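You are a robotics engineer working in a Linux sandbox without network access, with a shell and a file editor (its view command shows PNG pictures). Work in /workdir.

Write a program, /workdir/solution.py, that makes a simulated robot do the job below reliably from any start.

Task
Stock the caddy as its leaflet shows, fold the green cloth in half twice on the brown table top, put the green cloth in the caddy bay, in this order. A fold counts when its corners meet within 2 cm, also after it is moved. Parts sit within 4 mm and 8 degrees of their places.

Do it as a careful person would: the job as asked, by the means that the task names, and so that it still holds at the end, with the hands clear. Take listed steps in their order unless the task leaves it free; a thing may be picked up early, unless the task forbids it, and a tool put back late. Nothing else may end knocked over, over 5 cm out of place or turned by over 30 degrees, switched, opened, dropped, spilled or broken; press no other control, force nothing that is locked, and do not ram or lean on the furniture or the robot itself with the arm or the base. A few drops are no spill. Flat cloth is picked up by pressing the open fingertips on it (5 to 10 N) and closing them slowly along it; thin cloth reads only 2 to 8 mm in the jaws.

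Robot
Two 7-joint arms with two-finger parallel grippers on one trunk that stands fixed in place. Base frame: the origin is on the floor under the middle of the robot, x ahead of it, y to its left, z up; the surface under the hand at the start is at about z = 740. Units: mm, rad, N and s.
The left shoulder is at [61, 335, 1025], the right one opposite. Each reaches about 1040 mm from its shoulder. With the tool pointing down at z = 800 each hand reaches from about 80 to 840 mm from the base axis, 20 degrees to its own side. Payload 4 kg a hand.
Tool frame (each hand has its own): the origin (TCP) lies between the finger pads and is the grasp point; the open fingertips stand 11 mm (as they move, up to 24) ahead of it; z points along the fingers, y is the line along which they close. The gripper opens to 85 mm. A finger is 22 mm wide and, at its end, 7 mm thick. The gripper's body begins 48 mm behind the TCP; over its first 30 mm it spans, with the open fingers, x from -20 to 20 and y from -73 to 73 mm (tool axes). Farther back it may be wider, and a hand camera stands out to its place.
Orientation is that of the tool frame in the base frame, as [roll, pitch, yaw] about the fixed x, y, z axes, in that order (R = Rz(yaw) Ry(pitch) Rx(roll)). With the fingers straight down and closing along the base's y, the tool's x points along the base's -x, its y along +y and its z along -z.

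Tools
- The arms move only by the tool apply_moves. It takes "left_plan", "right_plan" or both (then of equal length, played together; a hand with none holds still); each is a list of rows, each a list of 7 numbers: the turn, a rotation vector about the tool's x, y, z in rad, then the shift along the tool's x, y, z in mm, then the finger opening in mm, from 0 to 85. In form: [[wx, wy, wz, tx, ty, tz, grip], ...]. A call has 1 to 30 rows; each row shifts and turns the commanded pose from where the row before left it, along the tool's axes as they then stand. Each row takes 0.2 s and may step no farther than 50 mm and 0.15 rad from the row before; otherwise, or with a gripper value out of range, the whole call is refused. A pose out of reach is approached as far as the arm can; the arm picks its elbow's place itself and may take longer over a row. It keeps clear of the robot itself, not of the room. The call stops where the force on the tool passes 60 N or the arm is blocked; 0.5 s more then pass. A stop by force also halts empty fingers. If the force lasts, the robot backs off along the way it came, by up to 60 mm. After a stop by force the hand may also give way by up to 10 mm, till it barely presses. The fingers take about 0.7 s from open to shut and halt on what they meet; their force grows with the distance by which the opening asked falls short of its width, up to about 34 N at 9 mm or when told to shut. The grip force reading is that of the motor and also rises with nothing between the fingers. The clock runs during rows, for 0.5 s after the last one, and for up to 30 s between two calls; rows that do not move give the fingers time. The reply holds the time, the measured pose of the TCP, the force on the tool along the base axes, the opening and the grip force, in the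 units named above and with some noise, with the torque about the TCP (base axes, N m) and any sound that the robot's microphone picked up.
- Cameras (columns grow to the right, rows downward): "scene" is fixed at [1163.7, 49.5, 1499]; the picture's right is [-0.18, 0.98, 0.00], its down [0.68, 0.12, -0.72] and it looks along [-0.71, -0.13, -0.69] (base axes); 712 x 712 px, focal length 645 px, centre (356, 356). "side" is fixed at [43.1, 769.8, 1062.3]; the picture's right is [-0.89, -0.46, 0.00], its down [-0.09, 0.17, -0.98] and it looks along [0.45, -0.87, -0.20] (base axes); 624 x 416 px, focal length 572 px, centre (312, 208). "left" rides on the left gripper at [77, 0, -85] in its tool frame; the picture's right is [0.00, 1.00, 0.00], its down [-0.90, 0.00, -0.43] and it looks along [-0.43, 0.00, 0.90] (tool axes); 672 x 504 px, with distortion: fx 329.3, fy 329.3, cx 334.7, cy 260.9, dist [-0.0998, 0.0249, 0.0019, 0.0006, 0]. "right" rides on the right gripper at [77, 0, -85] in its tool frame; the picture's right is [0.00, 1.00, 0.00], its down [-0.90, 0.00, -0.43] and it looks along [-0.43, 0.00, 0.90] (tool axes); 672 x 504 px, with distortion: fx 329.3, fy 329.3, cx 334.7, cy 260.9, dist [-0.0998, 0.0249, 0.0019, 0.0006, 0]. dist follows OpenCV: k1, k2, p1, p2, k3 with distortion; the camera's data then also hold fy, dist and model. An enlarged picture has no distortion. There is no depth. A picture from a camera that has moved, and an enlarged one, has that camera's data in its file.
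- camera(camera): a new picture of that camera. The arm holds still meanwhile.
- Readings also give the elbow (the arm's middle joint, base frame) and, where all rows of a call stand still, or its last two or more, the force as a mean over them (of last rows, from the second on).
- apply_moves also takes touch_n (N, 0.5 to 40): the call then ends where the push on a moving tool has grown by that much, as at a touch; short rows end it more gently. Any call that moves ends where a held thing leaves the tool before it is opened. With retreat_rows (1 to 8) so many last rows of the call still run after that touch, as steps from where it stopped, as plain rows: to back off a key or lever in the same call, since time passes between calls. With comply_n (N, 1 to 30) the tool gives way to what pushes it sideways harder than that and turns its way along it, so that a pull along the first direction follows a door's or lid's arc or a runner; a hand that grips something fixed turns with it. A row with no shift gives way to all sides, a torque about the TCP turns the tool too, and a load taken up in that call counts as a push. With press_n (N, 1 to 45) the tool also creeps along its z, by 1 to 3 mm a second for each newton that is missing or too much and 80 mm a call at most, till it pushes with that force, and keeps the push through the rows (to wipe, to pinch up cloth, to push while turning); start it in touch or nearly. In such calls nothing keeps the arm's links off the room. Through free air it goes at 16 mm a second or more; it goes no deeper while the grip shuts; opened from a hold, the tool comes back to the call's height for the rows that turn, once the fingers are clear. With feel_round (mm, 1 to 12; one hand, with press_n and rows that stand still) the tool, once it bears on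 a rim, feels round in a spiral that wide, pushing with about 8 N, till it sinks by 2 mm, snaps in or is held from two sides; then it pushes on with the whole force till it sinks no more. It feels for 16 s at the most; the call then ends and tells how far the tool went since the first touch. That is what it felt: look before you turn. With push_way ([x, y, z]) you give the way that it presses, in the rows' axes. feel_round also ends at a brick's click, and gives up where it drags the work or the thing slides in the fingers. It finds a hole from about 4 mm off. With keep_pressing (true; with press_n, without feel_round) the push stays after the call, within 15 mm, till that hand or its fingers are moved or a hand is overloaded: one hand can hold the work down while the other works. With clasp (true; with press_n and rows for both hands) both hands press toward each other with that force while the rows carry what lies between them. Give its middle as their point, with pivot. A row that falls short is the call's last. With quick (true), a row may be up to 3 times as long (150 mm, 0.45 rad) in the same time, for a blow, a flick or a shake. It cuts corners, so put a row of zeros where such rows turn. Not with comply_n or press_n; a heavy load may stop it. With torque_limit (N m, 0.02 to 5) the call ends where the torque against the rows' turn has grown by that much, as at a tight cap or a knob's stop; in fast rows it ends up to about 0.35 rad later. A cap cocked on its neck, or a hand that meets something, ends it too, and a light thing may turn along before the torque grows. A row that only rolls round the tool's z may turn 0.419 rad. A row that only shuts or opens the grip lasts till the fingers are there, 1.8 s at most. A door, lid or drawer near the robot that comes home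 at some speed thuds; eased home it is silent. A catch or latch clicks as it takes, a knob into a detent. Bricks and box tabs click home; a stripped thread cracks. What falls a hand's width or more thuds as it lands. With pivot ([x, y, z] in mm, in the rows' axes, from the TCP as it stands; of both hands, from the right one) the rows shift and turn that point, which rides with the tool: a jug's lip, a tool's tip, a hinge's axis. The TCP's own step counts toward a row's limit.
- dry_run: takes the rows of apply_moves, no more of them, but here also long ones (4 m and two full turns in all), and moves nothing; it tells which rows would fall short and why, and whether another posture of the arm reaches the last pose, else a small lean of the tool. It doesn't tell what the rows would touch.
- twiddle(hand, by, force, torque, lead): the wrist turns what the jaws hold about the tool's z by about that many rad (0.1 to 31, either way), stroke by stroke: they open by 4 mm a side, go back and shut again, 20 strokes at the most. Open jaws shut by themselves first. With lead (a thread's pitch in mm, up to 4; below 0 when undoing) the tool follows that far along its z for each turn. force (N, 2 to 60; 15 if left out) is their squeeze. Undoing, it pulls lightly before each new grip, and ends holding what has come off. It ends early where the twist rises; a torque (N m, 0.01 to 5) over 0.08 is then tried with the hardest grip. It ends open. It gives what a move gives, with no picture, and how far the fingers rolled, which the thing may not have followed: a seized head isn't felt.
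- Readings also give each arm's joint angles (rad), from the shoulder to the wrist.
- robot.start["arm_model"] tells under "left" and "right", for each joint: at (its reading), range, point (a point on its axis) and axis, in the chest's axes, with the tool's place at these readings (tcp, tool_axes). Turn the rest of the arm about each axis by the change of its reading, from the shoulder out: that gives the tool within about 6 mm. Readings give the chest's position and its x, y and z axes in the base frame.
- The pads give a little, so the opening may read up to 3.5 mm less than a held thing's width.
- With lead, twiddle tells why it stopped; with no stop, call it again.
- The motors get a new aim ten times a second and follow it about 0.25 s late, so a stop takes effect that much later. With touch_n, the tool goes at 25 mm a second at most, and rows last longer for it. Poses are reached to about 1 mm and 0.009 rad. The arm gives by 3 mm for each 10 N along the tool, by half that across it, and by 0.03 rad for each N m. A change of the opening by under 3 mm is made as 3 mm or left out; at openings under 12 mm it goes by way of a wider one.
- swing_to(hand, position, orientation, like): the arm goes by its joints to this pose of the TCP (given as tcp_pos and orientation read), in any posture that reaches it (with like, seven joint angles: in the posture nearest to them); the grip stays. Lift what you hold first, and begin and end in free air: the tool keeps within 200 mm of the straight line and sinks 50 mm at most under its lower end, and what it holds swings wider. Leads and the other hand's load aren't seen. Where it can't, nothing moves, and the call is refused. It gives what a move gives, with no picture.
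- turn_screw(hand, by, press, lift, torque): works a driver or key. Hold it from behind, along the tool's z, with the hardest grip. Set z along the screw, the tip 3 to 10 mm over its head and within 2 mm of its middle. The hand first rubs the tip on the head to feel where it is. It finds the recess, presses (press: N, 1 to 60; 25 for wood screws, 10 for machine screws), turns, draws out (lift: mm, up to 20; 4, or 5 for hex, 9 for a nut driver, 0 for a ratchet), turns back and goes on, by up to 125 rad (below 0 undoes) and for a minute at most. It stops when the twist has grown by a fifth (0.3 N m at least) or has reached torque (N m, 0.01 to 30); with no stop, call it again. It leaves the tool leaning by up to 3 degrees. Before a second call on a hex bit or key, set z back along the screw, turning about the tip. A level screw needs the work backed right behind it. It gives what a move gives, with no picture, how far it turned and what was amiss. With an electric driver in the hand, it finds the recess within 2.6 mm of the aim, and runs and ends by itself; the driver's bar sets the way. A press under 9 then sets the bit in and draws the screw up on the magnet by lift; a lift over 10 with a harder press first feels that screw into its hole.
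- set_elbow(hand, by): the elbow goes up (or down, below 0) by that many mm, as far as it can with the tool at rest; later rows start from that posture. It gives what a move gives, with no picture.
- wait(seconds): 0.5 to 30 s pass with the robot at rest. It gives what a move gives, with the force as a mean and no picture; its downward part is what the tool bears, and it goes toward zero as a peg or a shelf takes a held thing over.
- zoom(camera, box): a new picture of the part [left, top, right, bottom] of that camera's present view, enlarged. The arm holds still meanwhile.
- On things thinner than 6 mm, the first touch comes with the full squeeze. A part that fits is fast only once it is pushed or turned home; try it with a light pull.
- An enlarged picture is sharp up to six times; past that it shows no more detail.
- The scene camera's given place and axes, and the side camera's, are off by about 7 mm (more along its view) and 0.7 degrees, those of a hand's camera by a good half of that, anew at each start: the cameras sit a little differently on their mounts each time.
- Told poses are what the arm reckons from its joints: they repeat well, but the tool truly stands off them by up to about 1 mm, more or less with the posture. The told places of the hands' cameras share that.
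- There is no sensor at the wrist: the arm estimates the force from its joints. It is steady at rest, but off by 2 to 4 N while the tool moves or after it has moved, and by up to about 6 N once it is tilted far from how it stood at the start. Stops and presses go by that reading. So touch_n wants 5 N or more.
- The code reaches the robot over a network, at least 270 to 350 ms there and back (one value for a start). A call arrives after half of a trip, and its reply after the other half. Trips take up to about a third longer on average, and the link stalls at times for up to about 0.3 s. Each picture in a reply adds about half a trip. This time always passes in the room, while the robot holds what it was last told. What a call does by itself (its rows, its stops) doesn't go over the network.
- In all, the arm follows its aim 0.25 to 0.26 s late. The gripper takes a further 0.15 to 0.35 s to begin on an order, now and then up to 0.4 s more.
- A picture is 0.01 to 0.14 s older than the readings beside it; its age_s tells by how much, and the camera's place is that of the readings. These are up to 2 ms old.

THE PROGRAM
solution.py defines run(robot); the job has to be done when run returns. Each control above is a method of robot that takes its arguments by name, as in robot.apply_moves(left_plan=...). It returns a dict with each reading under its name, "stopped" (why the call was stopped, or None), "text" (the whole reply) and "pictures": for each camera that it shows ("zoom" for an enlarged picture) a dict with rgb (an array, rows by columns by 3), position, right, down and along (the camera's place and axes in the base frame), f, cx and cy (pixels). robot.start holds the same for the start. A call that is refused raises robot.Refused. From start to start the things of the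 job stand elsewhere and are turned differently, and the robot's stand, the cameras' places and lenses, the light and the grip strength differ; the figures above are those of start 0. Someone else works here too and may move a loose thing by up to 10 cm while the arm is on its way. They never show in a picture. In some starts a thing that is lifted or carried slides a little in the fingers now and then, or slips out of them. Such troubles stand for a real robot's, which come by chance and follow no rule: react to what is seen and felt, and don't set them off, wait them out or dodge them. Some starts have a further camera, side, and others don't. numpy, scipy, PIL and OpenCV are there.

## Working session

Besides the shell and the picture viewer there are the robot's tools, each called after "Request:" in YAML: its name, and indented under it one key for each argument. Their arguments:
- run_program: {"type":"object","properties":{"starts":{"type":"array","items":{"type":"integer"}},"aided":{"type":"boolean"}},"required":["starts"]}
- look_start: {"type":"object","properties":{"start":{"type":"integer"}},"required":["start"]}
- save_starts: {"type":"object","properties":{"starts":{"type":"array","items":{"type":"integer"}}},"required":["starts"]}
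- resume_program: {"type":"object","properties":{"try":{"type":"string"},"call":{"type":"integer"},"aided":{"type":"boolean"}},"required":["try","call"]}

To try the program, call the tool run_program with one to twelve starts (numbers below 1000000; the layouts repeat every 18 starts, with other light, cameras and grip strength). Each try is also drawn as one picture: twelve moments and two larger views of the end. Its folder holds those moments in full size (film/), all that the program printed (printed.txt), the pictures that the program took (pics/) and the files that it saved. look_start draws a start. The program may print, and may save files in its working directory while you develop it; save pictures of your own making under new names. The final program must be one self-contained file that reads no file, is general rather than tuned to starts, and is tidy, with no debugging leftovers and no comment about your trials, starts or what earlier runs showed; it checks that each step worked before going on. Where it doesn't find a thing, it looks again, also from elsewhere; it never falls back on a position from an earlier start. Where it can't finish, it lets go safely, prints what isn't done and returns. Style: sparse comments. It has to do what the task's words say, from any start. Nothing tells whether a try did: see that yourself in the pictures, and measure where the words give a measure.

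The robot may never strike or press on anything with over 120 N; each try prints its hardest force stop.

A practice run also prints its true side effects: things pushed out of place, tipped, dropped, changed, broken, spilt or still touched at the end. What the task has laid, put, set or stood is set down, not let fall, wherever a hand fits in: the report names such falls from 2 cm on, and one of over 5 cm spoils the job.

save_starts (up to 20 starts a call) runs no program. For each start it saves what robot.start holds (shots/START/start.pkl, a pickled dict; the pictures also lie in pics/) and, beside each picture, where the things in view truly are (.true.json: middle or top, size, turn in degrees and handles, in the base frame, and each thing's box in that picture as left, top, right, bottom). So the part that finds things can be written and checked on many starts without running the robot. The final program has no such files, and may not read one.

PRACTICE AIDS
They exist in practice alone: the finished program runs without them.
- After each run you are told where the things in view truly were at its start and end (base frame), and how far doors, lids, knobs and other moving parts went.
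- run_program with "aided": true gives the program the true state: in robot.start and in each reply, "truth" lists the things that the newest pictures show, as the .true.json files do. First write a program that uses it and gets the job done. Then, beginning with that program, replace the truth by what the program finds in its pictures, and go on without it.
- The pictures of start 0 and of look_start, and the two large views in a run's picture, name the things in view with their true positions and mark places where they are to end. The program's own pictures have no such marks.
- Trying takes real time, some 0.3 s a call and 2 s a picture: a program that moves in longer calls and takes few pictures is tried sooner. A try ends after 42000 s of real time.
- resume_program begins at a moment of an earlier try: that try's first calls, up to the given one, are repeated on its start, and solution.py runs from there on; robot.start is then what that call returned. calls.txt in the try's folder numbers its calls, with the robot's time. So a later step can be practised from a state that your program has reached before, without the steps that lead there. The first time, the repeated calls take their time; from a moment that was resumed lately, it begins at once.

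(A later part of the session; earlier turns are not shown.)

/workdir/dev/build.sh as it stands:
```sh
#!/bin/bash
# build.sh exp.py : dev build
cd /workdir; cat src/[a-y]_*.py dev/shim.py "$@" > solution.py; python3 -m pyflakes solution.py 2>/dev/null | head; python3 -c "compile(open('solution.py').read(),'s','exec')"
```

Request:
run_program:
  starts: [18,19,20,21,22,24,26,27,29,30,32,34]
  aided: true

```text
start 18: the program crashed; ended at 0 s after 0 calls; force stops 0; side effects: none; picture: runs/012_start18/film.png
truly, at the start (base frame, mm): blue caddy middle [570.0, -308.0, 773.0], turned -90.0 degrees; filler tub middle [717.0, -26.0, 761.0], turned 116.0 degrees; roller sleeve middle [703.0, -115.0, 778.0], turned -26.0 degrees; stain bottle middle [401.0, -156.0, 773.0], turned 150.0 degrees; green cloth middle [547.0, 122.0, 741.0], its own corners [[386.0, -67.0, 741.0], [691.0, -67.0, 741.0], [699.0, 298.0, 741.0], [394.0, 298.0, 741.0]], 100% lying open; brown table top top [680.0, 225.0, 740.0], turned -90.0 degrees; caddy bay top [605.0, -308.0, 746.0], turned -90.0 degrees
truly, at the end (base frame, mm): blue caddy middle [570.0, -308.0, 773.0], turned -90.0 degrees; filler tub middle [717.0, -26.0, 761.0], turned 116.0 degrees; roller sleeve middle [703.0, -115.0, 778.0], turned -26.0 degrees; stain bottle middle [401.0, -156.0, 773.0], turned 150.0 degrees; green cloth middle [547.0, 122.0, 741.0], its own corners [[386.0, -67.0, 741.0], [691.0, -67.0, 741.0], [699.0, 298.0, 741.0], [394.0, 298.0, 741.0]], 100% lying open; brown table top top [680.0, 225.0, 740.0], turned -90.0 degrees; caddy bay top [605.0, -308.0, 746.0], turned -90.0 degrees
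Traceback (most recent call last):
  File "solution.py", line 727, in run
    note('VAR', *VAR[layout(robot)])
                 ~~~^^^^^^^^^^^^^^^
KeyError: 10

start 19: the program crashed; ended at 0 s after 0 calls; force stops 0; side effects: none; picture: runs/012_start19/film.png
truly, at the start (base frame, mm): blue caddy middle [617.0, -213.0, 773.0], turned -86.0 degrees; filler tub middle [536.0, -36.0, 761.0], turned -29.0 degrees; roller sleeve middle [692.0, -16.0, 778.0], turned 94.0 degrees; stain bottle middle [608.0, -17.0, 773.0], turned 150.0 degrees; green cloth middle [673.0, 227.0, 742.0], its own corners [[555.0, 15.0, 741.0], [810.0, 69.0, 741.0], [796.0, 418.0, 742.0], [495.0, 375.0, 741.0]], 99% lying open; brown table top top [780.0, 325.0, 740.0], turned -90.0 degrees; caddy bay top [652.0, -211.0, 746.0], turned -86.0 degrees; white mailer right inner wall middle [590.0, 487.0, 741.0], turned to 0.0 degrees (shut 90.0, open 0.0); white mailer right wall top middle [590.0, 519.0, 741.0], turned to 0.0 degrees (shut 90.0, open 0.0); white mailer right front ear middle [505.0, 560.0, 741.0], turned to -0.0 degrees (shut 90.0, open 0.0); white mailer right outer wall middle [590.0, 552.0, 741.0], turned to -0.0 degrees (shut 90.0, open 0.0)
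truly, at the end (base frame, mm): blue caddy middle [617.0, -213.0, 773.0], turned -86.0 degrees; filler tub middle [536.0, -36.0, 761.0], turned -29.0 degrees; roller sleeve middle [692.0, -16.0, 778.0], turned 94.0 degrees; stain bottle middle [608.0, -17.0, 773.0], turned 150.0 degrees; green cloth middle [673.0, 227.0, 742.0], its own corners [[555.0, 15.0, 741.0], [810.0, 69.0, 741.0], [796.0, 418.0, 742.0], [495.0, 375.0, 741.0]], 99% lying open; brown table top top [780.0, 325.0, 740.0], turned -90.0 degrees; caddy bay top [652.0, -211.0, 746.0], turned -86.0 degrees; white mailer right inner wall middle [590.0, 487.0, 741.0], turned to 0.0 degrees (shut 90.0, open 0.0); white mailer right wall top middle [590.0, 519.0, 741.0], turned to 0.0 degrees (shut 90.0, open 0.0); white mailer right front ear middle [505.0, 560.0, 741.0], turned to -0.0 degrees (shut 90.0, open 0.0); white mailer right outer wall middle [590.0, 552.0, 741.0], turned to -0.0 degrees (shut 90.0, open 0.0)
truly, parts that move: white mailer right inner wall turns from 90 (shut) to 0 (open) degrees: 0 at the start, 0 to 0 on the way, 0 at the end; white mailer right wall top turns from 90 (shut) to 0 (open) degrees: 0 at the start, 0 to 0 on the way, 0 at the end; white mailer right front ear turns from 90 (shut) to 0 (open) degrees: -0 at the start, -0 to -0 on the way, -0 at the end; white mailer right outer wall turns from 90 (shut) to 0 (open) degrees: -0 at the start, -0 to -0 on the way, -0 at the end
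Traceback (most recent call last):
  File "solution.py", line 727, in run
    note('VAR', *VAR[layout(robot)])
                 ~~~^^^^^^^^^^^^^^^
KeyError: 5

start 20: the program ran to its end; ended at 202 s after 93 calls; force stops 0; side effects: none; picture: runs/012_start20/film.png
truly, at the start (base frame, mm): blue caddy middle [559.0, -338.0, 773.0], turned 87.0 degrees; filler tub middle [486.0, -115.0, 761.0], turned -24.0 degrees; roller sleeve middle [725.0, -142.0, 778.0], turned 81.0 degrees; stain bottle middle [561.0, -146.0, 773.0], turned -150.0 degrees; green cloth middle [531.0, 128.0, 741.0], its own corners [[332.0, -22.0, 741.0], [630.0, -87.0, 741.0], [716.0, 267.0, 741.0], [418.0, 332.0, 741.0]], 100% lying open; brown table top top [680.0, 225.0, 740.0], turned -90.0 degrees; caddy bay top [524.0, -336.0, 746.0], turned 87.0 degrees; white mailer right inner wall middle [490.0, 387.0, 741.0], turned to 0.0 degrees (shut 90.0, open 0.0); white mailer right wall top middle [490.0, 419.0, 741.0], turned to 0.0 degrees (shut 90.0, open 0.0); leaflet middle [874.0, -209.0, 873.0], turned -86.0 degrees
truly, at the end (base frame, mm): blue caddy middle [558.0, -337.0, 773.0], turned 87.0 degrees; filler tub middle [683.0, -404.0, 767.0], turned 93.0 degrees; roller sleeve middle [685.0, -338.0, 800.0], turned 160.0 degrees; stain bottle middle [689.0, -283.0, 779.0], turned 101.0 degrees; green cloth middle [525.0, -331.0, 751.0], its own corners [[625.0, -285.0, 763.0], [603.0, -255.0, 758.0], [605.0, -247.0, 763.0], [605.0, -250.0, 751.0]], 28% lying open; brown table top top [680.0, 225.0, 740.0], turned -90.0 degrees; caddy bay top [523.0, -335.0, 746.0], turned 87.0 degrees; white mailer front wall middle [404.0, 570.0, 741.0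], turned to 0.0 degrees (shut 90.0, open 0.0); white mailer right front ear middle [405.0, 460.0, 741.0], turned to -0.0 degrees (shut 90.0, open 0.0); white mailer middle [490.0, 570.0, 741.0], turned -90.0 degrees; white mailer right outer wall middle [490.0, 452.0, 741.0], turned to -0.0 degrees (shut 90.0, open 0.0); white mailer right wall top middle [490.0, 419.0, 741.0], turned to 0.0 degrees (shut 90.0, open 0.0); white mailer left front ear middle [405.0, 680.0, 741.0], turned to -0.0 degrees (shut 90.0, open 0.0); white mailer right inner wall middle [490.0, 387.0, 741.0], turned to 0.0 degrees (shut 90.0, open 0.0); white mailer back wall middle [576.0, 570.0, 741.0], turned to -0.0 degrees (shut 90.0, open 0.0); white mailer right back ear middle [575.0, 460.0, 741.0], turned to 0.0 degrees (shut 90.0, open 0.0)
truly, parts that move: white mailer right inner wall turns from 90 (shut) to 0 (open) degrees: 0 at the start, 0 to 0 on the way, 0 at the end; white mailer right wall top turns from 90 (shut) to 0 (open) degrees: 0 at the start, 0 to 0 on the way, 0 at the end; white mailer right outer wall turns from 90 (shut) to 0 (open) degrees: -0 at the start, -0 to -0 on the way, -0 at the end; white mailer right front ear turns from 90 (shut) to 0 (open) degrees: -0 at the start, -0 to -0 on the way, -0 at the end; white mailer front wall turns from 90 (shut) to 0 (open) degrees: 0 at the start, 0 to 0 on the way, 0 at the end; white mailer right back ear turns from 90 (shut) to 0 (open) degrees: 0 at the start, 0 to 0 on the way, 0 at the end; white mailer left front ear turns from 90 (shut) to 0 (open) degrees: -0 at the start, -0 to -0 on the way, -0 at the end; white mailer back wall turns from 90 (shut) to 0 (open) degrees: -0 at the start, -0 to -0 on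 the way, -0 at the end

start 21: the program crashed; ended at 0 s after 0 calls; force stops 0; side effects: none; picture: runs/012_start21/film.png
truly, at the start (base frame, mm): blue caddy middle [586.0, -272.0, 773.0], turned 98.0 degrees; filler tub middle [480.0, -79.0, 761.0], turned -69.0 degrees; roller sleeve middle [788.0, -63.0, 778.0], turned -115.0 degrees; stain bottle middle [580.0, -102.0, 773.0], turned 115.0 degrees; green cloth middle [553.0, 152.0, 741.0], its own corners [[400.0, -44.0, 741.0], [705.0, -30.0, 741.0], [697.0, 334.0, 741.0], [393.0, 321.0, 741.0]], 100% lying open; brown table top top [730.0, 275.0, 740.0], turned -90.0 degrees; caddy bay top [551.0, -276.0, 746.0], turned 98.0 degrees; white mailer right inner wall middle [540.0, 437.0, 741.0], turned to 0.0 degrees (shut 90.0, open 0.0)
truly, at the end (base frame, mm): blue caddy middle [586.0, -272.0, 773.0], turned 98.0 degrees; filler tub middle [480.0, -79.0, 761.0], turned -69.0 degrees; roller sleeve middle [788.0, -63.0, 778.0], turned -115.0 degrees; stain bottle middle [580.0, -102.0, 773.0], turned 115.0 degrees; green cloth middle [553.0, 152.0, 741.0], its own corners [[400.0, -44.0, 741.0], [705.0, -30.0, 741.0], [697.0, 334.0, 741.0], [393.0, 321.0, 741.0]], 100% lying open; brown table top top [730.0, 275.0, 740.0], turned -90.0 degrees; caddy bay top [551.0, -276.0, 746.0], turned 98.0 degrees; white mailer right inner wall middle [540.0, 437.0, 741.0], turned to 0.0 degrees (shut 90.0, open 0.0)
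truly, parts that move: white mailer right inner wall turns from 90 (shut) to 0 (open) degrees: 0 at the start, 0 to 0 on the way, 0 at the end
Traceback (most recent call last):
  File "solution.py", line 727, in run
    note('VAR', *VAR[layout(robot)])
                 ~~~^^^^^^^^^^^^^^^
KeyError: 15

start 22: the program crashed; ended at 150 s after 60 calls; force stops 0; side effects: wiping cloth is still touched; picture: runs/012_start22/film.png
truly, at the start (base frame, mm): blue caddy middle [513.0, -364.0, 773.0], turned -91.0 degrees; filler tub middle [706.0, -125.0, 761.0], turned 80.0 degrees; roller sleeve middle [653.0, -205.0, 778.0], turned -27.0 degrees; stain bottle middle [496.0, -170.0, 773.0], turned 81.0 degrees; green cloth middle [586.0, 98.0, 741.0], its own corners [[415.0, -83.0, 741.0], [719.0, -98.0, 741.0], [746.0, 266.0, 741.0], [441.0, 281.0, 741.0]], 100% lying open; brown table top top [680.0, 175.0, 740.0], turned -90.0 degrees; caddy bay top [548.0, -364.0, 746.0], turned -91.0 degrees; white mailer right inner wall middle [490.0, 337.0, 741.0], turned to 0.0 degrees (shut 90.0, open 0.0); white mailer right wall top middle [490.0, 369.0, 741.0], turned to 0.0 degrees (shut 90.0, open 0.0)
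truly, at the end (base frame, mm): blue caddy middle [512.0, -364.0, 773.0], turned -91.0 degrees; filler tub middle [385.0, -302.0, 767.0], turned -131.0 degrees; roller sleeve middle [384.0, -368.0, 800.0], turned 167.0 degrees; stain bottle middle [383.0, -424.0, 779.0], turned 153.0 degrees; green cloth middle [721.0, 97.0, 826.0], its own corners [[705.0, -97.0, 754.0], [721.0, -86.0, 754.0], [731.0, 271.0, 753.0], [724.0, 268.0, 752.0]], 9% lying open; brown table top top [680.0, 175.0, 740.0], turned -90.0 degrees; caddy bay top [547.0, -364.0, 746.0], turned -91.0 degrees; leaflet middle [877.0, -108.0, 873.0], turned -96.0 degrees; white mailer right lid wing middle [661.0, 422.0, 741.0], turned to 0.0 degrees (shut 90.0, open 0.0); white mailer right back ear middle [575.0, 410.0, 741.0], turned to 0.0 degrees (shut 90.0, open 0.0); white mailer right inner wall middle [490.0, 337.0, 741.0], turned to 0.0 degrees (shut 90.0, open 0.0); white mailer right wall top middle [490.0, 369.0, 741.0], turned to 0.0 degrees (shut 90.0, open 0.0); white mailer tuck flap middle [741.0, 520.0, 741.0], turned to -0.0 degrees (shut 90.0, open 0.0); white mailer right outer wall middle [490.0, 402.0, 741.0], turned to -0.0 degrees (shut 90.0, open 0.0); white mailer lid middle [660.0, 520.0, 741.0], turned to -0.0 degrees (shut 90.0, open 0.0); white mailer back wall middle [576.0, 520.0, 741.0], turned to -0.0 degrees (shut 90.0, open 0.0)
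truly, parts that move: white mailer right inner wall turns from 90 (shut) to 0 (open) degrees: 0 at the start, 0 to 0 on the way, 0 at the end; white mailer right wall top turns from 90 (shut) to 0 (open) degrees: 0 at the start, 0 to 0 on the way, 0 at the end; white mailer right back ear turns from 90 (shut) to 0 (open) degrees: 0 at the start, 0 to 0 on the way, 0 at the end; white mailer right outer wall turns from 90 (shut) to 0 (open) degrees: -0 at the start, -0 to -0 on the way, -0 at the end; white mailer front wall turns from 90 (shut) to 0 (open) degrees: 0 at the start, 0 to 0 on the way, 0 at the end; white mailer right front ear turns from 90 (shut) to 0 (open) degrees: -0 at the start, -0 to -0 on the way, -0 at the end; white mailer left front ear turns from 90 (shut) to 0 (open) degrees: -0 at the start, -0 to -0 on the way, -0 at the end; white mailer left outer wall turns from 90 (shut) to 0 (open) degrees: -0 at the start, -0 to -0 on the way, -0 at the end
Traceback (most recent call last):
  File "solution.py", line 753, in run
    fold1(rig)
    ~~~~~^^^^^
  File "solution.py", line 714, in fold1
    rig.go({h: [dict(to=at(e + x * X + s * w * Y, 764 + z), yaw=yaw[h], lean=-t * X) for x, z, t in part] for h, s in ((L, 1), (R, -1))}, step=20)
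    ~~~~~~^^^^^^^^^^^^^^^^^^^^^^^^^^^^^^^^^^^^^^^^^^^^^^^^^^^^^^^^^^^^^^^^^^^^^^^^^^^^^^^^^^^^^^^^^^^^^^^^^^^^^^^^^^^^^^^^^^^^^^^^^^^^^^^^^^^^^^^^
  File "solution.py", line 498, in go
    raise Failed(f'the {arm.name} hand fell short of a pose')
<run_path>.Failed: the left hand fell short of a pose

start 24: the program ran to its end; ended at 221 s after 94 calls; force stops 0; side effects: none; picture: runs/012_start24/film.png
truly, at the start (base frame, mm): blue caddy middle [521.0, -358.0, 773.0], turned -84.0 degrees; filler tub middle [379.0, -185.0, 761.0], turned -3.0 degrees; roller sleeve middle [668.0, -192.0, 778.0], turned 33.0 degrees; stain bottle middle [540.0, -196.0, 773.0], turned -97.0 degrees; green cloth middle [526.0, 93.0, 741.0], its own corners [[371.0, -101.0, 741.0], [676.0, -91.0, 741.0], [672.0, 274.0, 741.0], [367.0, 264.0, 741.0]], 100% lying open; brown table top top [680.0, 175.0, 740.0], turned -90.0 degrees; caddy bay top [556.0, -354.0, 746.0], turned -84.0 degrees; white mailer right inner wall middle [490.0, 337.0, 741.0], turned to 0.0 degrees (shut 90.0, open 0.0); white mailer right wall top middle [490.0, 369.0, 741.0], turned to 0.0 degrees (shut 90.0, open 0.0)
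truly, at the end (base frame, mm): blue caddy middle [523.0, -362.0, 773.0], turned -83.0 degrees; filler tub middle [389.0, -318.0, 767.0], turned -71.0 degrees; roller sleeve middle [398.0, -382.0, 800.0], turned -125.0 degrees; stain bottle middle [403.0, -439.0, 779.0], turned -38.0 degrees; green cloth middle [562.0, -356.0, 752.0], its own corners [[640.0, -285.0, 765.0], [630.0, -267.0, 757.0], [634.0, -266.0, 749.0], [632.0, -269.0, 747.0]], 26% lying open; brown table top top [680.0, 175.0, 740.0], turned -90.0 degrees; caddy bay top [558.0, -358.0, 746.0], turned -83.0 degrees; white mailer front wall middle [404.0, 520.0, 741.0], turned to 0.0 degrees (shut 90.0, open 0.0); white mailer middle [490.0, 520.0, 741.0], turned -90.0 degrees; white mailer right front ear middle [405.0, 410.0, 741.0], turned to -0.0 degrees (shut 90.0, open 0.0); white mailer left front ear middle [405.0, 630.0, 741.0], turned to -0.0 degrees (shut 90.0, open 0.0); white mailer right outer wall middle [490.0, 402.0, 741.0], turned to -0.0 degrees (shut 90.0, open 0.0); white mailer left outer wall middle [490.0, 638.0, 741.0], turned to -0.0 degrees (shut 90.0, open 0.0); white mailer right wall top middle [490.0, 369.0, 741.0], turned to 0.0 degrees (shut 90.0, open 0.0); white mailer back wall middle [576.0, 520.0, 741.0], turned to -0.0 degrees (shut 90.0, open 0.0); white mailer right inner wall middle [490.0, 337.0, 741.0], turned to 0.0 degrees (shut 90.0, open 0.0)
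truly, parts that move: white mailer right inner wall turns from 90 (shut) to 0 (open) degrees: 0 at the start, 0 to 0 on the way, 0 at the end; white mailer right wall top turns from 90 (shut) to 0 (open) degrees: 0 at the start, 0 to 0 on the way, 0 at the end; white mailer right outer wall turns from 90 (shut) to 0 (open) degrees: -0 at the start, -0 to -0 on the way, -0 at the end; white mailer right back ear turns from 90 (shut) to 0 (open) degrees: 0 at the start, 0 to 0 on the way, 0 at the end; white mailer front wall turns from 90 (shut) to 0 (open) degrees: 0 at the start, 0 to 0 on the way, 0 at the end; white mailer right front ear turns from 90 (shut) to 0 (open) degrees: -0 at the start, -0 to -0 on the way, -0 at the end; white mailer left front ear turns from 90 (shut) to 0 (open) degrees: -0 at the start, -0 to -0 on the way, -0 at the end; white mailer left outer wall turns from 90 (shut) to 0 (open) degrees: -0 at the start, -0 to -0 on the way, -0 at the end

start 26: the program crashed; ended at 0 s after 0 calls; force stops 0; side effects: none; picture: runs/012_start26/film.png
truly, at the start (base frame, mm): blue caddy middle [557.0, -333.0, 773.0], turned -90.0 degrees; filler tub middle [455.0, -171.0, 761.0], turned -71.0 degrees; roller sleeve middle [569.0, -161.0, 778.0], turned -18.0 degrees; stain bottle middle [690.0, -114.0, 773.0], turned -45.0 degrees; green cloth middle [534.0, 130.0, 741.0], its own corners [[397.0, -77.0, 741.0], [700.0, -40.0, 741.0], [663.0, 323.0, 741.0], [361.0, 286.0, 741.0]], 100% lying open; brown table top top [680.0, 225.0, 740.0], turned -90.0 degrees; caddy bay top [592.0, -333.0, 746.0], turned -90.0 degrees; white mailer right inner wall middle [490.0, 387.0, 741.0], turned to 0.0 degrees (shut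 90.0, open 0.0)
truly, at the end (base frame, mm): blue caddy middle [557.0, -333.0, 773.0], turned -90.0 degrees; filler tub middle [455.0, -171.0, 761.0], turned -71.0 degrees; roller sleeve middle [569.0, -161.0, 778.0], turned -18.0 degrees; stain bottle middle [690.0, -114.0, 773.0], turned -45.0 degrees; green cloth middle [534.0, 130.0, 741.0], its own corners [[397.0, -77.0, 741.0], [700.0, -40.0, 741.0], [663.0, 323.0, 741.0], [361.0, 286.0, 741.0]], 100% lying open; brown table top top [680.0, 225.0, 740.0], turned -90.0 degrees; caddy bay top [592.0, -333.0, 746.0], turned -90.0 degrees; white mailer right inner wall middle [490.0, 387.0, 741.0], turned to 0.0 degrees (shut 90.0, open 0.0)
truly, parts that move: white mailer right inner wall turns from 90 (shut) to 0 (open) degrees: 0 at the start, 0 to 0 on the way, 0 at the end
Traceback (most recent call last):
  File "solution.py", line 727, in run
    note('VAR', *VAR[layout(robot)])
                 ~~~^^^^^^^^^^^^^^^
KeyError: 10

start 27: the program crashed; ended at 131 s after 56 calls; force stops 0; side effects: wiping cloth is still touched; picture: runs/012_start27/film.png
truly, at the start (base frame, mm): blue caddy middle [604.0, -321.0, 773.0], turned -92.0 degrees; filler tub middle [782.0, -122.0, 761.0], turned 38.0 degrees; roller sleeve middle [479.0, -118.0, 778.0], turned 3.0 degrees; stain bottle middle [594.0, -117.0, 773.0], turned 131.0 degrees; green cloth middle [594.0, 123.0, 741.0], its own corners [[485.0, -100.0, 741.0], [780.0, -24.0, 741.0], [697.0, 331.0, 741.0], [402.0, 255.0, 741.0]], 100% lying open; brown table top top [730.0, 225.0, 740.0], turned -90.0 degrees; caddy bay top [639.0, -322.0, 746.0], turned -92.0 degrees; white mailer right inner wall middle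 [540.0, 387.0, 741.0], turned to 0.0 degrees (shut 90.0, open 0.0)
truly, at the end (base frame, mm): blue caddy middle [603.0, -321.0, 773.0], turned -92.0 degrees; filler tub middle [477.0, -258.0, 767.0], turned -8.0 degrees; roller sleeve middle [475.0, -323.0, 800.0], turned -28.0 degrees; stain bottle middle [473.0, -379.0, 779.0], turned -155.0 degrees; green cloth middle [698.0, 122.0, 827.0], its own corners [[699.0, -72.0, 755.0], [713.0, -60.0, 756.0], [701.0, 298.0, 756.0], [685.0, 293.0, 754.0]], 11% lying open; brown table top top [730.0, 225.0, 740.0], turned -90.0 degrees; caddy bay top [638.0, -322.0, 746.0], turned -92.0 degrees; leaflet middle [939.0, -76.0, 873.0], turned -87.0 degrees; white mailer right inner wall middle [540.0, 387.0, 741.0], turned to 0.0 degrees (shut 90.0, open 0.0); white mailer right back ear middle [624.0, 460.0, 741.0], turned to 0.0 degrees (shut 90.0, open 0.0); white mailer right lid wing middle [711.0, 472.0, 741.0], turned to 0.0 degrees (shut 90.0, open 0.0); white mailer right wall top middle [540.0, 419.0, 741.0], turned to 0.0 degrees (shut 90.0, open 0.0); white mailer right outer wall middle [540.0, 452.0, 741.0], turned to -0.0 degrees (shut 90.0, open 0.0); white mailer lid middle [710.0, 570.0, 741.0], turned to -0.0 degrees (shut 90.0, open 0.0); white mailer right front ear middle [455.0, 460.0, 741.0], turned to -0.0 degrees (shut 90.0, open 0.0); white mailer back wall middle [626.0, 570.0, 741.0], turned to -0.0 degrees (shut 90.0, open 0.0)
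truly, parts that move: white mailer right inner wall turns from 90 (shut) to 0 (open) degrees: 0 at the start, 0 to 0 on the way, 0 at the end; white mailer right wall top turns from 90 (shut) to 0 (open) degrees: 0 at the start, 0 to 0 on the way, 0 at the end; white mailer right front ear turns from 90 (shut) to 0 (open) degrees: -0 at the start, -0 to -0 on the way, -0 at the end; white mailer front wall turns from 90 (shut) to 0 (open) degrees: 0 at the start, 0 to 0 on the way, 0 at the end; white mailer right outer wall turns from 90 (shut) to 0 (open) degrees: -0 at the start, -0 to -0 on the way, -0 at the end; white mailer left front ear turns from 90 (shut) to 0 (open) degrees: -0 at the start, -0 to -0 on the way, -0 at the end; white mailer right back ear turns from 90 (shut) to 0 (open) degrees: 0 at the start, 0 to 0 on the way, 0 at the end; white mailer back wall turns from 90 (shut) to 0 (open) degrees: -0 at the start, -0 to -0 on the way, -0 at the end
Traceback (most recent call last):
  File "solution.py", line 753, in run
    fold1(rig)
    ~~~~~^^^^^
  File "solution.py", line 714, in fold1
    rig.go({h: [dict(to=at(e + x * X + s * w * Y, 764 + z), yaw=yaw[h], lean=-t * X) for x, z, t in part] for h, s in ((L, 1), (R, -1))}, step=20)
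    ~~~~~~^^^^^^^^^^^^^^^^^^^^^^^^^^^^^^^^^^^^^^^^^^^^^^^^^^^^^^^^^^^^^^^^^^^^^^^^^^^^^^^^^^^^^^^^^^^^^^^^^^^^^^^^^^^^^^^^^^^^^^^^^^^^^^^^^^^^^^^^
  File "solution.py", line 498, in go
    raise Failed(f'the {arm.name} hand fell short of a pose')
<run_path>.Failed: the left hand fell short of a pose

start 29: the program ran to its end; ended at 185 s after 92 calls; force stops 0; side effects: none; picture: runs/012_start29/film.png
truly, at the start (base frame, mm): blue caddy middle [550.0, -361.0, 773.0], turned -89.0 degrees; filler tub middle [467.0, -205.0, 761.0], turned -88.0 degrees; roller sleeve middle [606.0, -198.0, 778.0], turned -101.0 degrees; stain bottle middle [400.0, -214.0, 773.0], turned 140.0 degrees; green cloth middle [550.0, 95.0, 741.0], its own corners [[424.0, -119.0, 741.0], [724.0, -66.0, 741.0], [670.0, 294.0, 741.0], [369.0, 242.0, 741.0]], 100% lying open; brown table top top [680.0, 175.0, 740.0], turned -90.0 degrees; caddy bay top [585.0, -360.0, 746.0], turned -89.0 degrees; white mailer right inner wall middle [490.0, 337.0, 741.0], turned to 0.0 degrees (shut 90.0, open 0.0); white mailer right wall top middle [490.0, 369.0, 741.0], turned to 0.0 degrees (shut 90.0, open 0.0)
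truly, at the end (base frame, mm): blue caddy middle [549.0, -361.0, 773.0], turned -88.0 degrees; filler tub middle [420.0, -306.0, 767.0], turned -177.0 degrees; roller sleeve middle [421.0, -371.0, 800.0], turned -114.0 degrees; stain bottle middle [423.0, -427.0, 779.0], turned 171.0 degrees; green cloth middle [588.0, -360.0, 752.0], its own corners [[676.0, -296.0, 765.0], [661.0, -279.0, 754.0], [663.0, -267.0, 750.0], [662.0, -274.0, 748.0]], 28% lying open; brown table top top [680.0, 175.0, 740.0], turned -90.0 degrees; caddy bay top [584.0, -360.0, 746.0], turned -88.0 degrees; white mailer front wall middle [404.0, 520.0, 741.0], turned to 0.0 degrees (shut 90.0, open 0.0); white mailer middle [490.0, 520.0, 741.0], turned -90.0 degrees; white mailer left front ear middle [405.0, 630.0, 741.0], turned to -0.0 degrees (shut 90.0, open 0.0); white mailer right front ear middle [405.0, 410.0, 741.0], turned to -0.0 degrees (shut 90.0, open 0.0); white mailer left outer wall middle [490.0, 638.0, 741.0], turned to -0.0 degrees (shut 90.0, open 0.0); white mailer right outer wall middle [490.0, 402.0, 741.0], turned to -0.0 degrees (shut 90.0, open 0.0); white mailer back wall middle [576.0, 520.0, 741.0], turned to -0.0 degrees (shut 90.0, open 0.0); white mailer right wall top middle [490.0, 369.0, 741.0], turned to 0.0 degrees (shut 90.0, open 0.0); white mailer left inner wall middle [490.0, 703.0, 741.0], turned to 0.0 degrees (shut 90.0, open 0.0)
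truly, parts that move: white mailer right inner wall turns from 90 (shut) to 0 (open) degrees: 0 at the start, 0 to 0 on the way, 0 at the end; white mailer right wall top turns from 90 (shut) to 0 (open) degrees: 0 at the start, 0 to 0 on the way, 0 at the end; white mailer right outer wall turns from 90 (shut) to 0 (open) degrees: -0 at the start, -0 to -0 on the way, -0 at the end; white mailer right back ear turns from 90 (shut) to 0 (open) degrees: 0 at the start, 0 to 0 on the way, 0 at the end; white mailer front wall turns from 90 (shut) to 0 (open) degrees: 0 at the start, 0 to 0 on the way, 0 at the end; white mailer right front ear turns from 90 (shut) to 0 (open) degrees: -0 at the start, -0 to -0 on the way, -0 at the end; white mailer left front ear turns from 90 (shut) to 0 (open) degrees: -0 at the start, -0 to -0 on the way, -0 at the end; white mailer left outer wall turns from 90 (shut) to 0 (open) degrees: -0 at the start, -0 to -0 on the way, -0 at the end

start 30: the program crashed; ended at 142 s after 58 calls; force stops 0; side effects: wiping cloth is still touched; picture: runs/012_start30/film.png
truly, at the start (base frame, mm): blue caddy middle [587.0, -319.0, 773.0], turned -94.0 degrees; filler tub middle [425.0, -130.0, 761.0], turned 13.0 degrees; roller sleeve middle [685.0, -116.0, 778.0], turned 152.0 degrees; stain bottle middle [605.0, -159.0, 773.0], turned -123.0 degrees; green cloth middle [539.0, 150.0, 741.0], its own corners [[426.0, -71.0, 741.0], [722.0, 0.0, 741.0], [646.0, 356.0, 741.0], [349.0, 286.0, 741.0]], 100% lying open; brown table top top [680.0, 225.0, 740.0], turned -90.0 degrees; caddy bay top [622.0, -321.0, 746.0], turned -94.0 degrees; white mailer right inner wall middle [490.0, 387.0, 741.0],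 turned to 0.0 degrees (shut 90.0, open 0.0); white mailer right wall top middle [490.0, 419.0, 741.0], turned to 0.0 degrees (shut 90.0, open 0.0)
truly, at the end (base frame, mm): blue caddy middle [583.0, -320.0, 773.0], turned -95.0 degrees; filler tub middle [462.0, -250.0, 767.0], turned -68.0 degrees; roller sleeve middle [456.0, -315.0, 800.0], turned 141.0 degrees; stain bottle middle [451.0, -372.0, 779.0], turned -52.0 degrees; green cloth middle [695.0, 148.0, 826.0], its own corners [[689.0, -46.0, 754.0], [695.0, -36.0, 754.0], [698.0, 324.0, 752.0], [692.0, 319.0, 751.0]], 8% lying open; brown table top top [680.0, 225.0, 740.0], turned -90.0 degrees; caddy bay top [618.0, -323.0, 746.0], turned -95.0 degrees; white mailer right lid wing middle [661.0, 472.0, 741.0], turned to 0.0 degrees (shut 90.0, open 0.0); leaflet middle [903.0, -122.0, 873.0], turned -94.0 degrees; white mailer right back ear middle [574.0, 460.0, 741.0], turned to 0.0 degrees (shut 90.0, open 0.0); white mailer right inner wall middle [490.0, 387.0, 741.0], turned to 0.0 degrees (shut 90.0, open 0.0); white mailer right wall top middle [490.0, 419.0, 741.0], turned to 0.0 degrees (shut 90.0, open 0.0); white mailer right outer wall middle [490.0, 452.0, 741.0], turned to -0.0 degrees (shut 90.0, open 0.0); white mailer lid middle [660.0, 570.0, 741.0], turned to -0.0 degrees (shut 90.0, open 0.0); white mailer tuck flap middle [741.0, 570.0, 741.0], turned to -0.0 degrees (shut 90.0, open 0.0); white mailer back wall middle [576.0, 570.0, 741.0], turned to -0.0 degrees (shut 90.0, open 0.0)
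truly, parts that move: white mailer right inner wall turns from 90 (shut) to 0 (open) degrees: 0 at the start, 0 to 0 on the way, 0 at the end; white mailer right wall top turns from 90 (shut) to 0 (open) degrees: 0 at the start, 0 to 0 on the way, 0 at the end; white mailer right outer wall turns from 90 (shut) to 0 (open) degrees: -0 at the start, -0 to -0 on the way, -0 at the end; white mailer right back ear turns from 90 (shut) to 0 (open) degrees: 0 at the start, 0 to 0 on the way, 0 at the end; white mailer right front ear turns from 90 (shut) to 0 (open) degrees: -0 at the start, -0 to -0 on the way, -0 at the end; white mailer front wall turns from 90 (shut) to 0 (open) degrees: 0 at the start, 0 to 0 on the way, 0 at the end; white mailer left front ear turns from 90 (shut) to 0 (open) degrees: -0 at the start, -0 to -0 on the way, -0 at the end; white mailer back wall turns from 90 (shut) to 0 (open) degrees: -0 at the start, -0 to -0 on the way, -0 at the end
Traceback (most recent call last):
  File "solution.py", line 753, in run
    fold1(rig)
    ~~~~~^^^^^
  File "solution.py", line 714, in fold1
    rig.go({h: [dict(to=at(e + x * X + s * w * Y, 764 + z), yaw=yaw[h], lean=-t * X) for x, z, t in part] for h, s in ((L, 1), (R, -1))}, step=20)
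    ~~~~~~^^^^^^^^^^^^^^^^^^^^^^^^^^^^^^^^^^^^^^^^^^^^^^^^^^^^^^^^^^^^^^^^^^^^^^^^^^^^^^^^^^^^^^^^^^^^^^^^^^^^^^^^^^^^^^^^^^^^^^^^^^^^^^^^^^^^^^^^
  File "solution.py", line 498, in go
    raise Failed(f'the {arm.name} hand fell short of a pose')
<run_path>.Failed: the left hand fell short of a pose

start 32: the program crashed; ended at 130 s after 56 calls; force stops 0; side effects: wiping cloth is still touched; picture: runs/012_start32/film.png
truly, at the start (base frame, mm): blue caddy middle [668.0, -265.0, 773.0], turned -90.0 degrees; filler tub middle [498.0, -110.0, 761.0], turned -163.0 degrees; roller sleeve middle [829.0, -106.0, 778.0], turned -6.0 degrees; stain bottle middle [622.0, -122.0, 773.0], turned 12.0 degrees; green cloth middle [609.0, 202.0, 741.0], its own corners [[465.0, 0.0, 741.0], [769.0, 27.0, 741.0], [745.0, 391.0, 741.0], [441.0, 364.0, 741.0]], 100% lying open; brown table top top [780.0, 275.0, 740.0], turned -90.0 degrees; caddy bay top [703.0, -266.0, 746.0], turned -90.0 degrees
truly, at the end (base frame, mm): blue caddy middle [668.0, -266.0, 773.0], turned -90.0 degrees; filler tub middle [541.0, -205.0, 767.0], turned 92.0 degrees; roller sleeve middle [540.0, -272.0, 800.0], turned 43.0 degrees; stain bottle middle [541.0, -329.0, 779.0], turned 27.0 degrees; green cloth middle [656.0, 202.0, 828.0], its own corners [[658.0, 8.0, 755.0], [671.0, 19.0, 757.0], [656.0, 378.0, 756.0], [648.0, 373.0, 755.0]], 9% lying open; brown table top top [780.0, 275.0, 740.0], turned -90.0 degrees; caddy bay top [703.0, -266.0, 746.0], turned -90.0 degrees; white mailer right inner wall middle [590.0, 437.0, 741.0], turned to 0.0 degrees (shut 90.0, open 0.0); white mailer right wall top middle [590.0, 469.0, 741.0], turned to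 0.0 degrees (shut 90.0, open 0.0); white mailer right back ear middle [674.0, 510.0, 741.0], turned to 0.0 degrees (shut 90.0, open 0.0); white mailer right outer wall middle [590.0, 502.0, 741.0], turned to -0.0 degrees (shut 90.0, open 0.0); white mailer right lid wing middle [761.0, 522.0, 741.0], turned to 0.0 degrees (shut 90.0, open 0.0); white mailer right front ear middle [505.0, 510.0, 741.0], turned to -0.0 degrees (shut 90.0, open 0.0); white mailer back wall middle [676.0, 620.0, 741.0], turned to -0.0 degrees (shut 90.0, open 0.0); white mailer middle [590.0, 620.0, 741.0], turned -90.0 degrees; white mailer lid middle [760.0, 620.0, 741.0], turned to -0.0 degrees (shut 90.0, open 0.0)
truly, parts that move: white mailer right inner wall turns from 90 (shut) to 0 (open) degrees: 0 at the start, 0 to 0 on the way, 0 at the end; white mailer right wall top turns from 90 (shut) to 0 (open) degrees: 0 at the start, 0 to 0 on the way, 0 at the end; white mailer right outer wall turns from 90 (shut) to 0 (open) degrees: -0 at the start, -0 to -0 on the way, -0 at the end; white mailer right back ear turns from 90 (shut) to 0 (open) degrees: 0 at the start, 0 to 0 on the way, 0 at the end; white mailer right front ear turns from 90 (shut) to 0 (open) degrees: -0 at the start, -0 to -0 on the way, -0 at the end; white mailer front wall turns from 90 (shut) to 0 (open) degrees: 0 at the start, 0 to 0 on the way, 0 at the end; white mailer left front ear turns from 90 (shut) to 0 (open) degrees: -0 at the start, -0 to -0 on the way, -0 at the end; white mailer back wall turns from 90 (shut) to 0 (open) degrees: -0 at the start, -0 to -0 on the way, -0 at the end
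Traceback (most recent call last):
  File "solution.py", line 753, in run
    fold1(rig)
    ~~~~~^^^^^
  File "solution.py", line 714, in fold1
    rig.go({h: [dict(to=at(e + x * X + s * w * Y, 764 + z), yaw=yaw[h], lean=-t * X) for x, z, t in part] for h, s in ((L, 1), (R, -1))}, step=20)
    ~~~~~~^^^^^^^^^^^^^^^^^^^^^^^^^^^^^^^^^^^^^^^^^^^^^^^^^^^^^^^^^^^^^^^^^^^^^^^^^^^^^^^^^^^^^^^^^^^^^^^^^^^^^^^^^^^^^^^^^^^^^^^^^^^^^^^^^^^^^^^^
  File "solution.py", line 498, in go
    raise Failed(f'the {arm.name} hand fell short of a pose')
<run_path>.Failed: the left hand fell short of a pose

start 34: the program crashed; ended at 0 s after 0 calls; force stops 0; side effects: none; picture: runs/012_start34/film.png
truly, at the start (base frame, mm): blue caddy middle [568.0, -298.0, 773.0], turned -94.0 degrees; filler tub middle [510.0, -130.0, 761.0], turned 78.0 degrees; roller sleeve middle [750.0, -70.0, 778.0], turned -169.0 degrees; stain bottle middle [730.0, -134.0, 773.0], turned -177.0 degrees; green cloth middle [586.0, 166.0, 741.0], its own corners [[452.0, -43.0, 741.0], [754.0, -1.0, 741.0], [712.0, 361.0, 741.0], [411.0, 318.0, 741.0]], 100% lying open; brown table top top [730.0, 225.0, 740.0], turned -90.0 degrees; caddy bay top [603.0, -301.0, 746.0], turned -94.0 degrees
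truly, at the end (base frame, mm): blue caddy middle [568.0, -298.0, 773.0], turned -94.0 degrees; filler tub middle [510.0, -130.0, 761.0], turned 78.0 degrees; roller sleeve middle [750.0, -70.0, 778.0], turned -169.0 degrees; stain bottle middle [730.0, -134.0, 773.0], turned -177.0 degrees; green cloth middle [586.0, 166.0, 741.0], its own corners [[452.0, -43.0, 741.0], [754.0, -1.0, 741.0], [712.0, 361.0, 741.0], [411.0, 318.0, 741.0]], 100% lying open; brown table top top [730.0, 225.0, 740.0], turned -90.0 degrees; caddy bay top [603.0, -301.0, 746.0], turned -94.0 degrees
Traceback (most recent call last):
  File "solution.py", line 727, in run
    note('VAR', *VAR[layout(robot)])
                 ~~~^^^^^^^^^^^^^^^
KeyError: 10
```

```bash
cd /workdir
cut -c1-170 runs/012_start24/log.txt | grep -v '^time_s\|^left_\|^right_\|^chest'; for s in 20 22 27 29 30 32; do echo == $s; grep -E '^caddy|down (T|F)|seated \[|felt|stocked|ERR|STOP' runs/012_start$s/log.txt | cut -c1-120| tr '\n' ';'; echo; done; grep -A3 SHORT runs/012_start22/log.txt | cut -c1-400
```

```text
VAR 55 14 -0.04 14 4 0.6
q [-0.3  0.5 -0.6  1.3  0.3  1.4  1.2] [-0.4  0.1  0.1  1.8 -0.   1.2 -1.1] t 40.0
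caddy [2.8 0.6] 1.1980306648113839 [-3.2 -7.5  0.5  0.   0.2 -1.2]
   hover filler pic 6 err [1.  0.3 0. ] tilt 0 t 43.8
grip filler tub 48.8 39.7 tilt 0 yaw 3.67 [ 0.7 -0.3  0.2]
  in hand [-0.2  1.1  1. ] [-2.1  0.   0. ] 1.0 48.8
   held filler pic 7 err [ 1.4  0.3 -1. ] tilt 0 t 49.2
  in hand [-1.2  0.6  1.1] [-1.4 -0.   0. ] 1.0 48.8
   held filler pic 8 err [ 0.5  0.1 -1.4] tilt 0 t 53.0
  caddy [-0.8  0.9  0. ] yaw 2.48
  above [-0.1 -0.2 20.3]
  down False [ 0.2 -0.4  0.2] [0.  0.  0.4]
  seated [-1.1  0.4 -1.3] 1.0
   seated filler pic 9 err [ 0.4  0.4 -1.3] tilt 0 t 59.4
   hover roller pic 10 err None tilt 0 t 66.7
   hover roller pic 11 err [-0.8  0.6  0. ] tilt 0 t 69.1
grip roller sleeve 34.8 40.8 tilt -0.15 yaw 6.02 [ 0.2 -1.   0.6]
  in hand [-1.9  0.   0.4] [ 1.7  0.  -0.3] 0.56 34.8
   held roller pic 12 err [ 1.1  1.1 -0.1] tilt 0 t 74.6
  in hand [-0.8 -0.6  0.9] [ 0.8  0.  -0.1] 1.0 34.8
   held roller pic 13 err [ 0.6 -0.  -0.3] tilt 0 t 80.9
  caddy [-0.1  0.7  0. ] yaw 3.27
  above [ 0.5 -0.4 50.3]
  down False [ 0.4 -0.2  0.2] [-2.7 -1.4  0.8]
  seated [-1.2  0.6 -3.1] 0.97
   seated roller pic 14 err [ 0.7  0.2 -3.1] tilt 0 t 89.3
   hover stain  pic 15 err [3.4 1.3 0. ] tilt 0 t 92.6
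grip stain bottle 28.8 40.5 tilt 0 yaw 3.4 [ 0.3 -0.4 -0.7]
  in hand [ 0.5  0.5 -0. ] [ 0.3 -0.   0. ] 0.71 28.8
   held stain  pic 16 err [4.  0.9 0. ] tilt 0 t 98.6
  in hand [0.5 1.4 0.4] [ 0.1 -0.   0. ] 0.62 28.8
   held stain  pic 17 err [ 1.7  3.  -0.4] tilt 0 t 103.2
  caddy [-1.3  0.3  0. ] yaw 4.45
  above [-0.2  0.2 21.1]
STOP stopped in row 4 (right hand): the force on the tool changed by as much as was asked; the commanded pose now lies on the row's line, as far along as the tool got
  down True [ 0.1  0.6 14.6] [-1.3 -0.7 -0.3]
  felt [ 0.8 -3.2  0. ] time_s: 125.7
le
  seated [ 2.4 -0.8  5.9] 0.6
   seated stain  pic 19 err [2.  5.4 5.9] tilt 0 t 129.1
stocked t 129.1 wall 517
pinch left t 149.8 [520.9 233.7 765.6] F [-0.4  0.7  6.9] w 2.4 5.2
pinch right t 149.8 [525.  -59.9 766. ] F [-2.5 -0.1  7.6] w 2.9 8.7
fold1 [[608, -101, 741], [608, -91, 743], [607, 273, 743], [609, 265, 743]] [ 10   8 366 364 374 356] 757.0 0.53 t 163.9 wall 883
pinch left t 178.1 [547.7 -45.2 766.6] F [-1.2 -3.3 13. ] w 4.8 40.7
pinched [[600, -63, 749], [599, -68, 745], [609, 263, 743], [610, 255, 743]] [  6   8 318 331 326 323] 766.0 0.48 t 178.1 wall 981
down [[603, 205, 747], [597, 200, 766], [609, 265, 743], [610, 256, 742]] [21  9 52 70 60 62] 783.0 0.27 t 184.0 wall 1077
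fold2 [[608, 242, 760], [601, 277, 750], [609, 274, 743], [610, 266, 742]] [37  8 30 11 36 16] 770.0 0.28 t 189.1 wall 1133
pinch right t 203.3 [537.5 135.5 768.4] F [-1.8 -3.9  7. ] w 8.4 40.3
regrasp [[616, 248, 760], [610, 281, 750], [617, 277, 743], [617, 269, 742]] [35  8 28 11 34 16] 771.0 0.24 t 203.3 wall 1232
atwall [[617, -118, 761], [609, -91, 750], [614, -92, 743], [614, -100, 742]] [30  8 26  9 32 13] 818.0 0.23 t 208.9 wall 1338
over [[632, -221, 763], [623, -212, 748], [628, -216, 743], [626, -218, 743]] [20  3 21  8 21  8] 808.0 0.23 t 211.8 wall 1396
laid [[640, -285, 765], [630, -267, 757], [635, -266, 750], [632, -269, 748]] [22  5 25  9 25  9] 787.0 0.24 t 214.3 wall 1440
bay [[640, -285, 765], [630, -267, 757], [634, -266, 749], [632, -269, 747]] [22  4 25  9 26 10] 775.0 0.26 t 218.4 wall 1491
== 20
caddy [-0.9  0.3] -0.6629739149015279 [  5.2   1.4 -11.4  -0.3  -0.4  -0.2];  down False [ 0.3 -0.2  0.2] [ 0.4 -0.2 -0.6];  seated [ 0.7  0.2 -1.3] 1.0;STOP stopped in row 5 (right hand): the force on the tool changed by as much as was asked; the commanded pose now lies o;  down True [ 0.4  0.1 44.8] [ 1.6 -0.6  0. ];STOP stopped in row 3 (right hand): it sank and bears again, or is held from two sides; the commanded pose is now the me;  felt [-2.9  1.7  0.1] time_s: 89.3;  seated [-1.8  1.8 -1.7] 0.83;  down False [ 0.6 -0.9  0.2] [ 0.2 -0.5  1.8];  seated [-0.7 -4.2  7. ] 0.72;stocked t 113.9 wall 432;
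== 22
caddy [-2.4  0.7] -0.46296806022061787 [-0.   0.4  6.3 -0.  -0.5  0.4];  down False [ 0.3 -0.1  0.1] [ 0.8 -0.1 -0.4];  seated [-0.9  0.5 -1.1] 1.0;STOP stopped in row 4 (right hand): the force on the tool changed by as much as was asked; the commanded pose now lies o;  down True [ 0.2 -0.  45.1] [-0.5 -0.8  0.2];STOP stopped in row 3 (right hand): it sank and bears again, or is held from two sides; the commanded pose is now the me;  felt [ 2.3 -1.2 -0.1] time_s: 98.0;  seated [-1.7 -0.2 -2.8] 0.93;  down False [0.1 0.2 0.2] [ 0.8 -0.1 -0.6];  seated [-0.9  4.5  6.7] 0.68;stocked t 121.3 wall 485;
== 27
caddy [-0.1 -0.6] 0.3030827101654694 [ 2.2  4.1 -4.   0.1  0.3 -0.2];  down False [0.1 0.1 0.5] [ 0.6  0.5 -0.4];  seated [-0.7 -0.4 -1.2] 1.0;  down False [0.8 0.4 0.3] [-0.9  1.4  1.4];  seated [-1.  -0.1 -2.9] 0.92;  down False [-0.7  0.8 -0.3] [ 1.7  1.4 -2. ];  seated [-0.9  3.8  6.6] 0.65;stocked t 101.9 wall 355;
== 29
caddy [-0.4 -0.6] 0.3948805357615015 [-0.5  3.  -4.6  0.1  0.  -0.2];STOP stopped in row 4 (right hand): the force on the tool changed by as much as was asked; the commanded pose now lies o;  down True [-0.5 -0.1 15.8] [ 0.8 -0.2 -0.9];STOP stopped in row 3 (right hand): it sank and bears again, or is held from two sides; the commanded pose is now the me;  felt [-0.   0.6 -0.1] time_s: 57.7;  seated [-0.9 -0.7 -1.1] 1.0;  down False [ 0.1 -0.5 -0.1] [ 2.3 -0.3  1.9];  seated [-1.8 -1.7 -3.5] 0.88;  down False [0.1 0.4 0.2] [ 1.7  1.8 -0.2];  seated [0.2 3.6 7.1] 0.62;stocked t 99.4 wall 418;
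== 30
caddy [0.2 1. ] -0.14930117604686188 [-2.2 -1.8  6.5 -0.1 -0.1  0.2];  down False [-0.7  0.1  0.4] [ 1.7 -1.6 -0.8];  seated [ 0.1  0.8 -1.4] 1.0;STOP stopped in row 4 (right hand): the force on the tool changed by as much as was asked; the commanded pose now lies o;  down True [-0.5  0.4 45.5] [ 1.  -1.2 -1.2];  felt [ 0.8  3.2 -0.8] time_s: 94.8;  seated [-2.8  2.5 -2.5] 0.92;  down False [ 0.2 -0.3  0.1] [ 2.7 -3.   0.1];  seated [0.1 2.1 6.2] 0.8;stocked t 116.9 wall 491;
== 32
caddy [1.1 0.2] 0.011180518109128457 [ 0.7 -0.3  0.9  0.5 -0.  -0.6];  down False [ 0.3  0.2 -0. ] [-0.7 -0.5  0.8];  seated [ 0.   1.7 -1.7] 1.0;  down False [-0.3  0.   0.5] [-0.3  0.4  4.6];  seated [ 0.2 -1.6 -1.9] 0.97;  down False [-0.3  0.  -0.1] [0.4 0.1 0.9];  seated [0.2 2.9 6.3] 0.73;stocked t 102.6 wall 367;
SHORT [660.2 239.  876.    4.7   0.    0.    0.    0. ] time_s: 150.3
left_tcp_pos: [723.4, 238.7, 914.2]
left_orientation: [-3.141, 0.002, 1.564]
left_contact_force: [-0.6, 0.1, 0.2]
```

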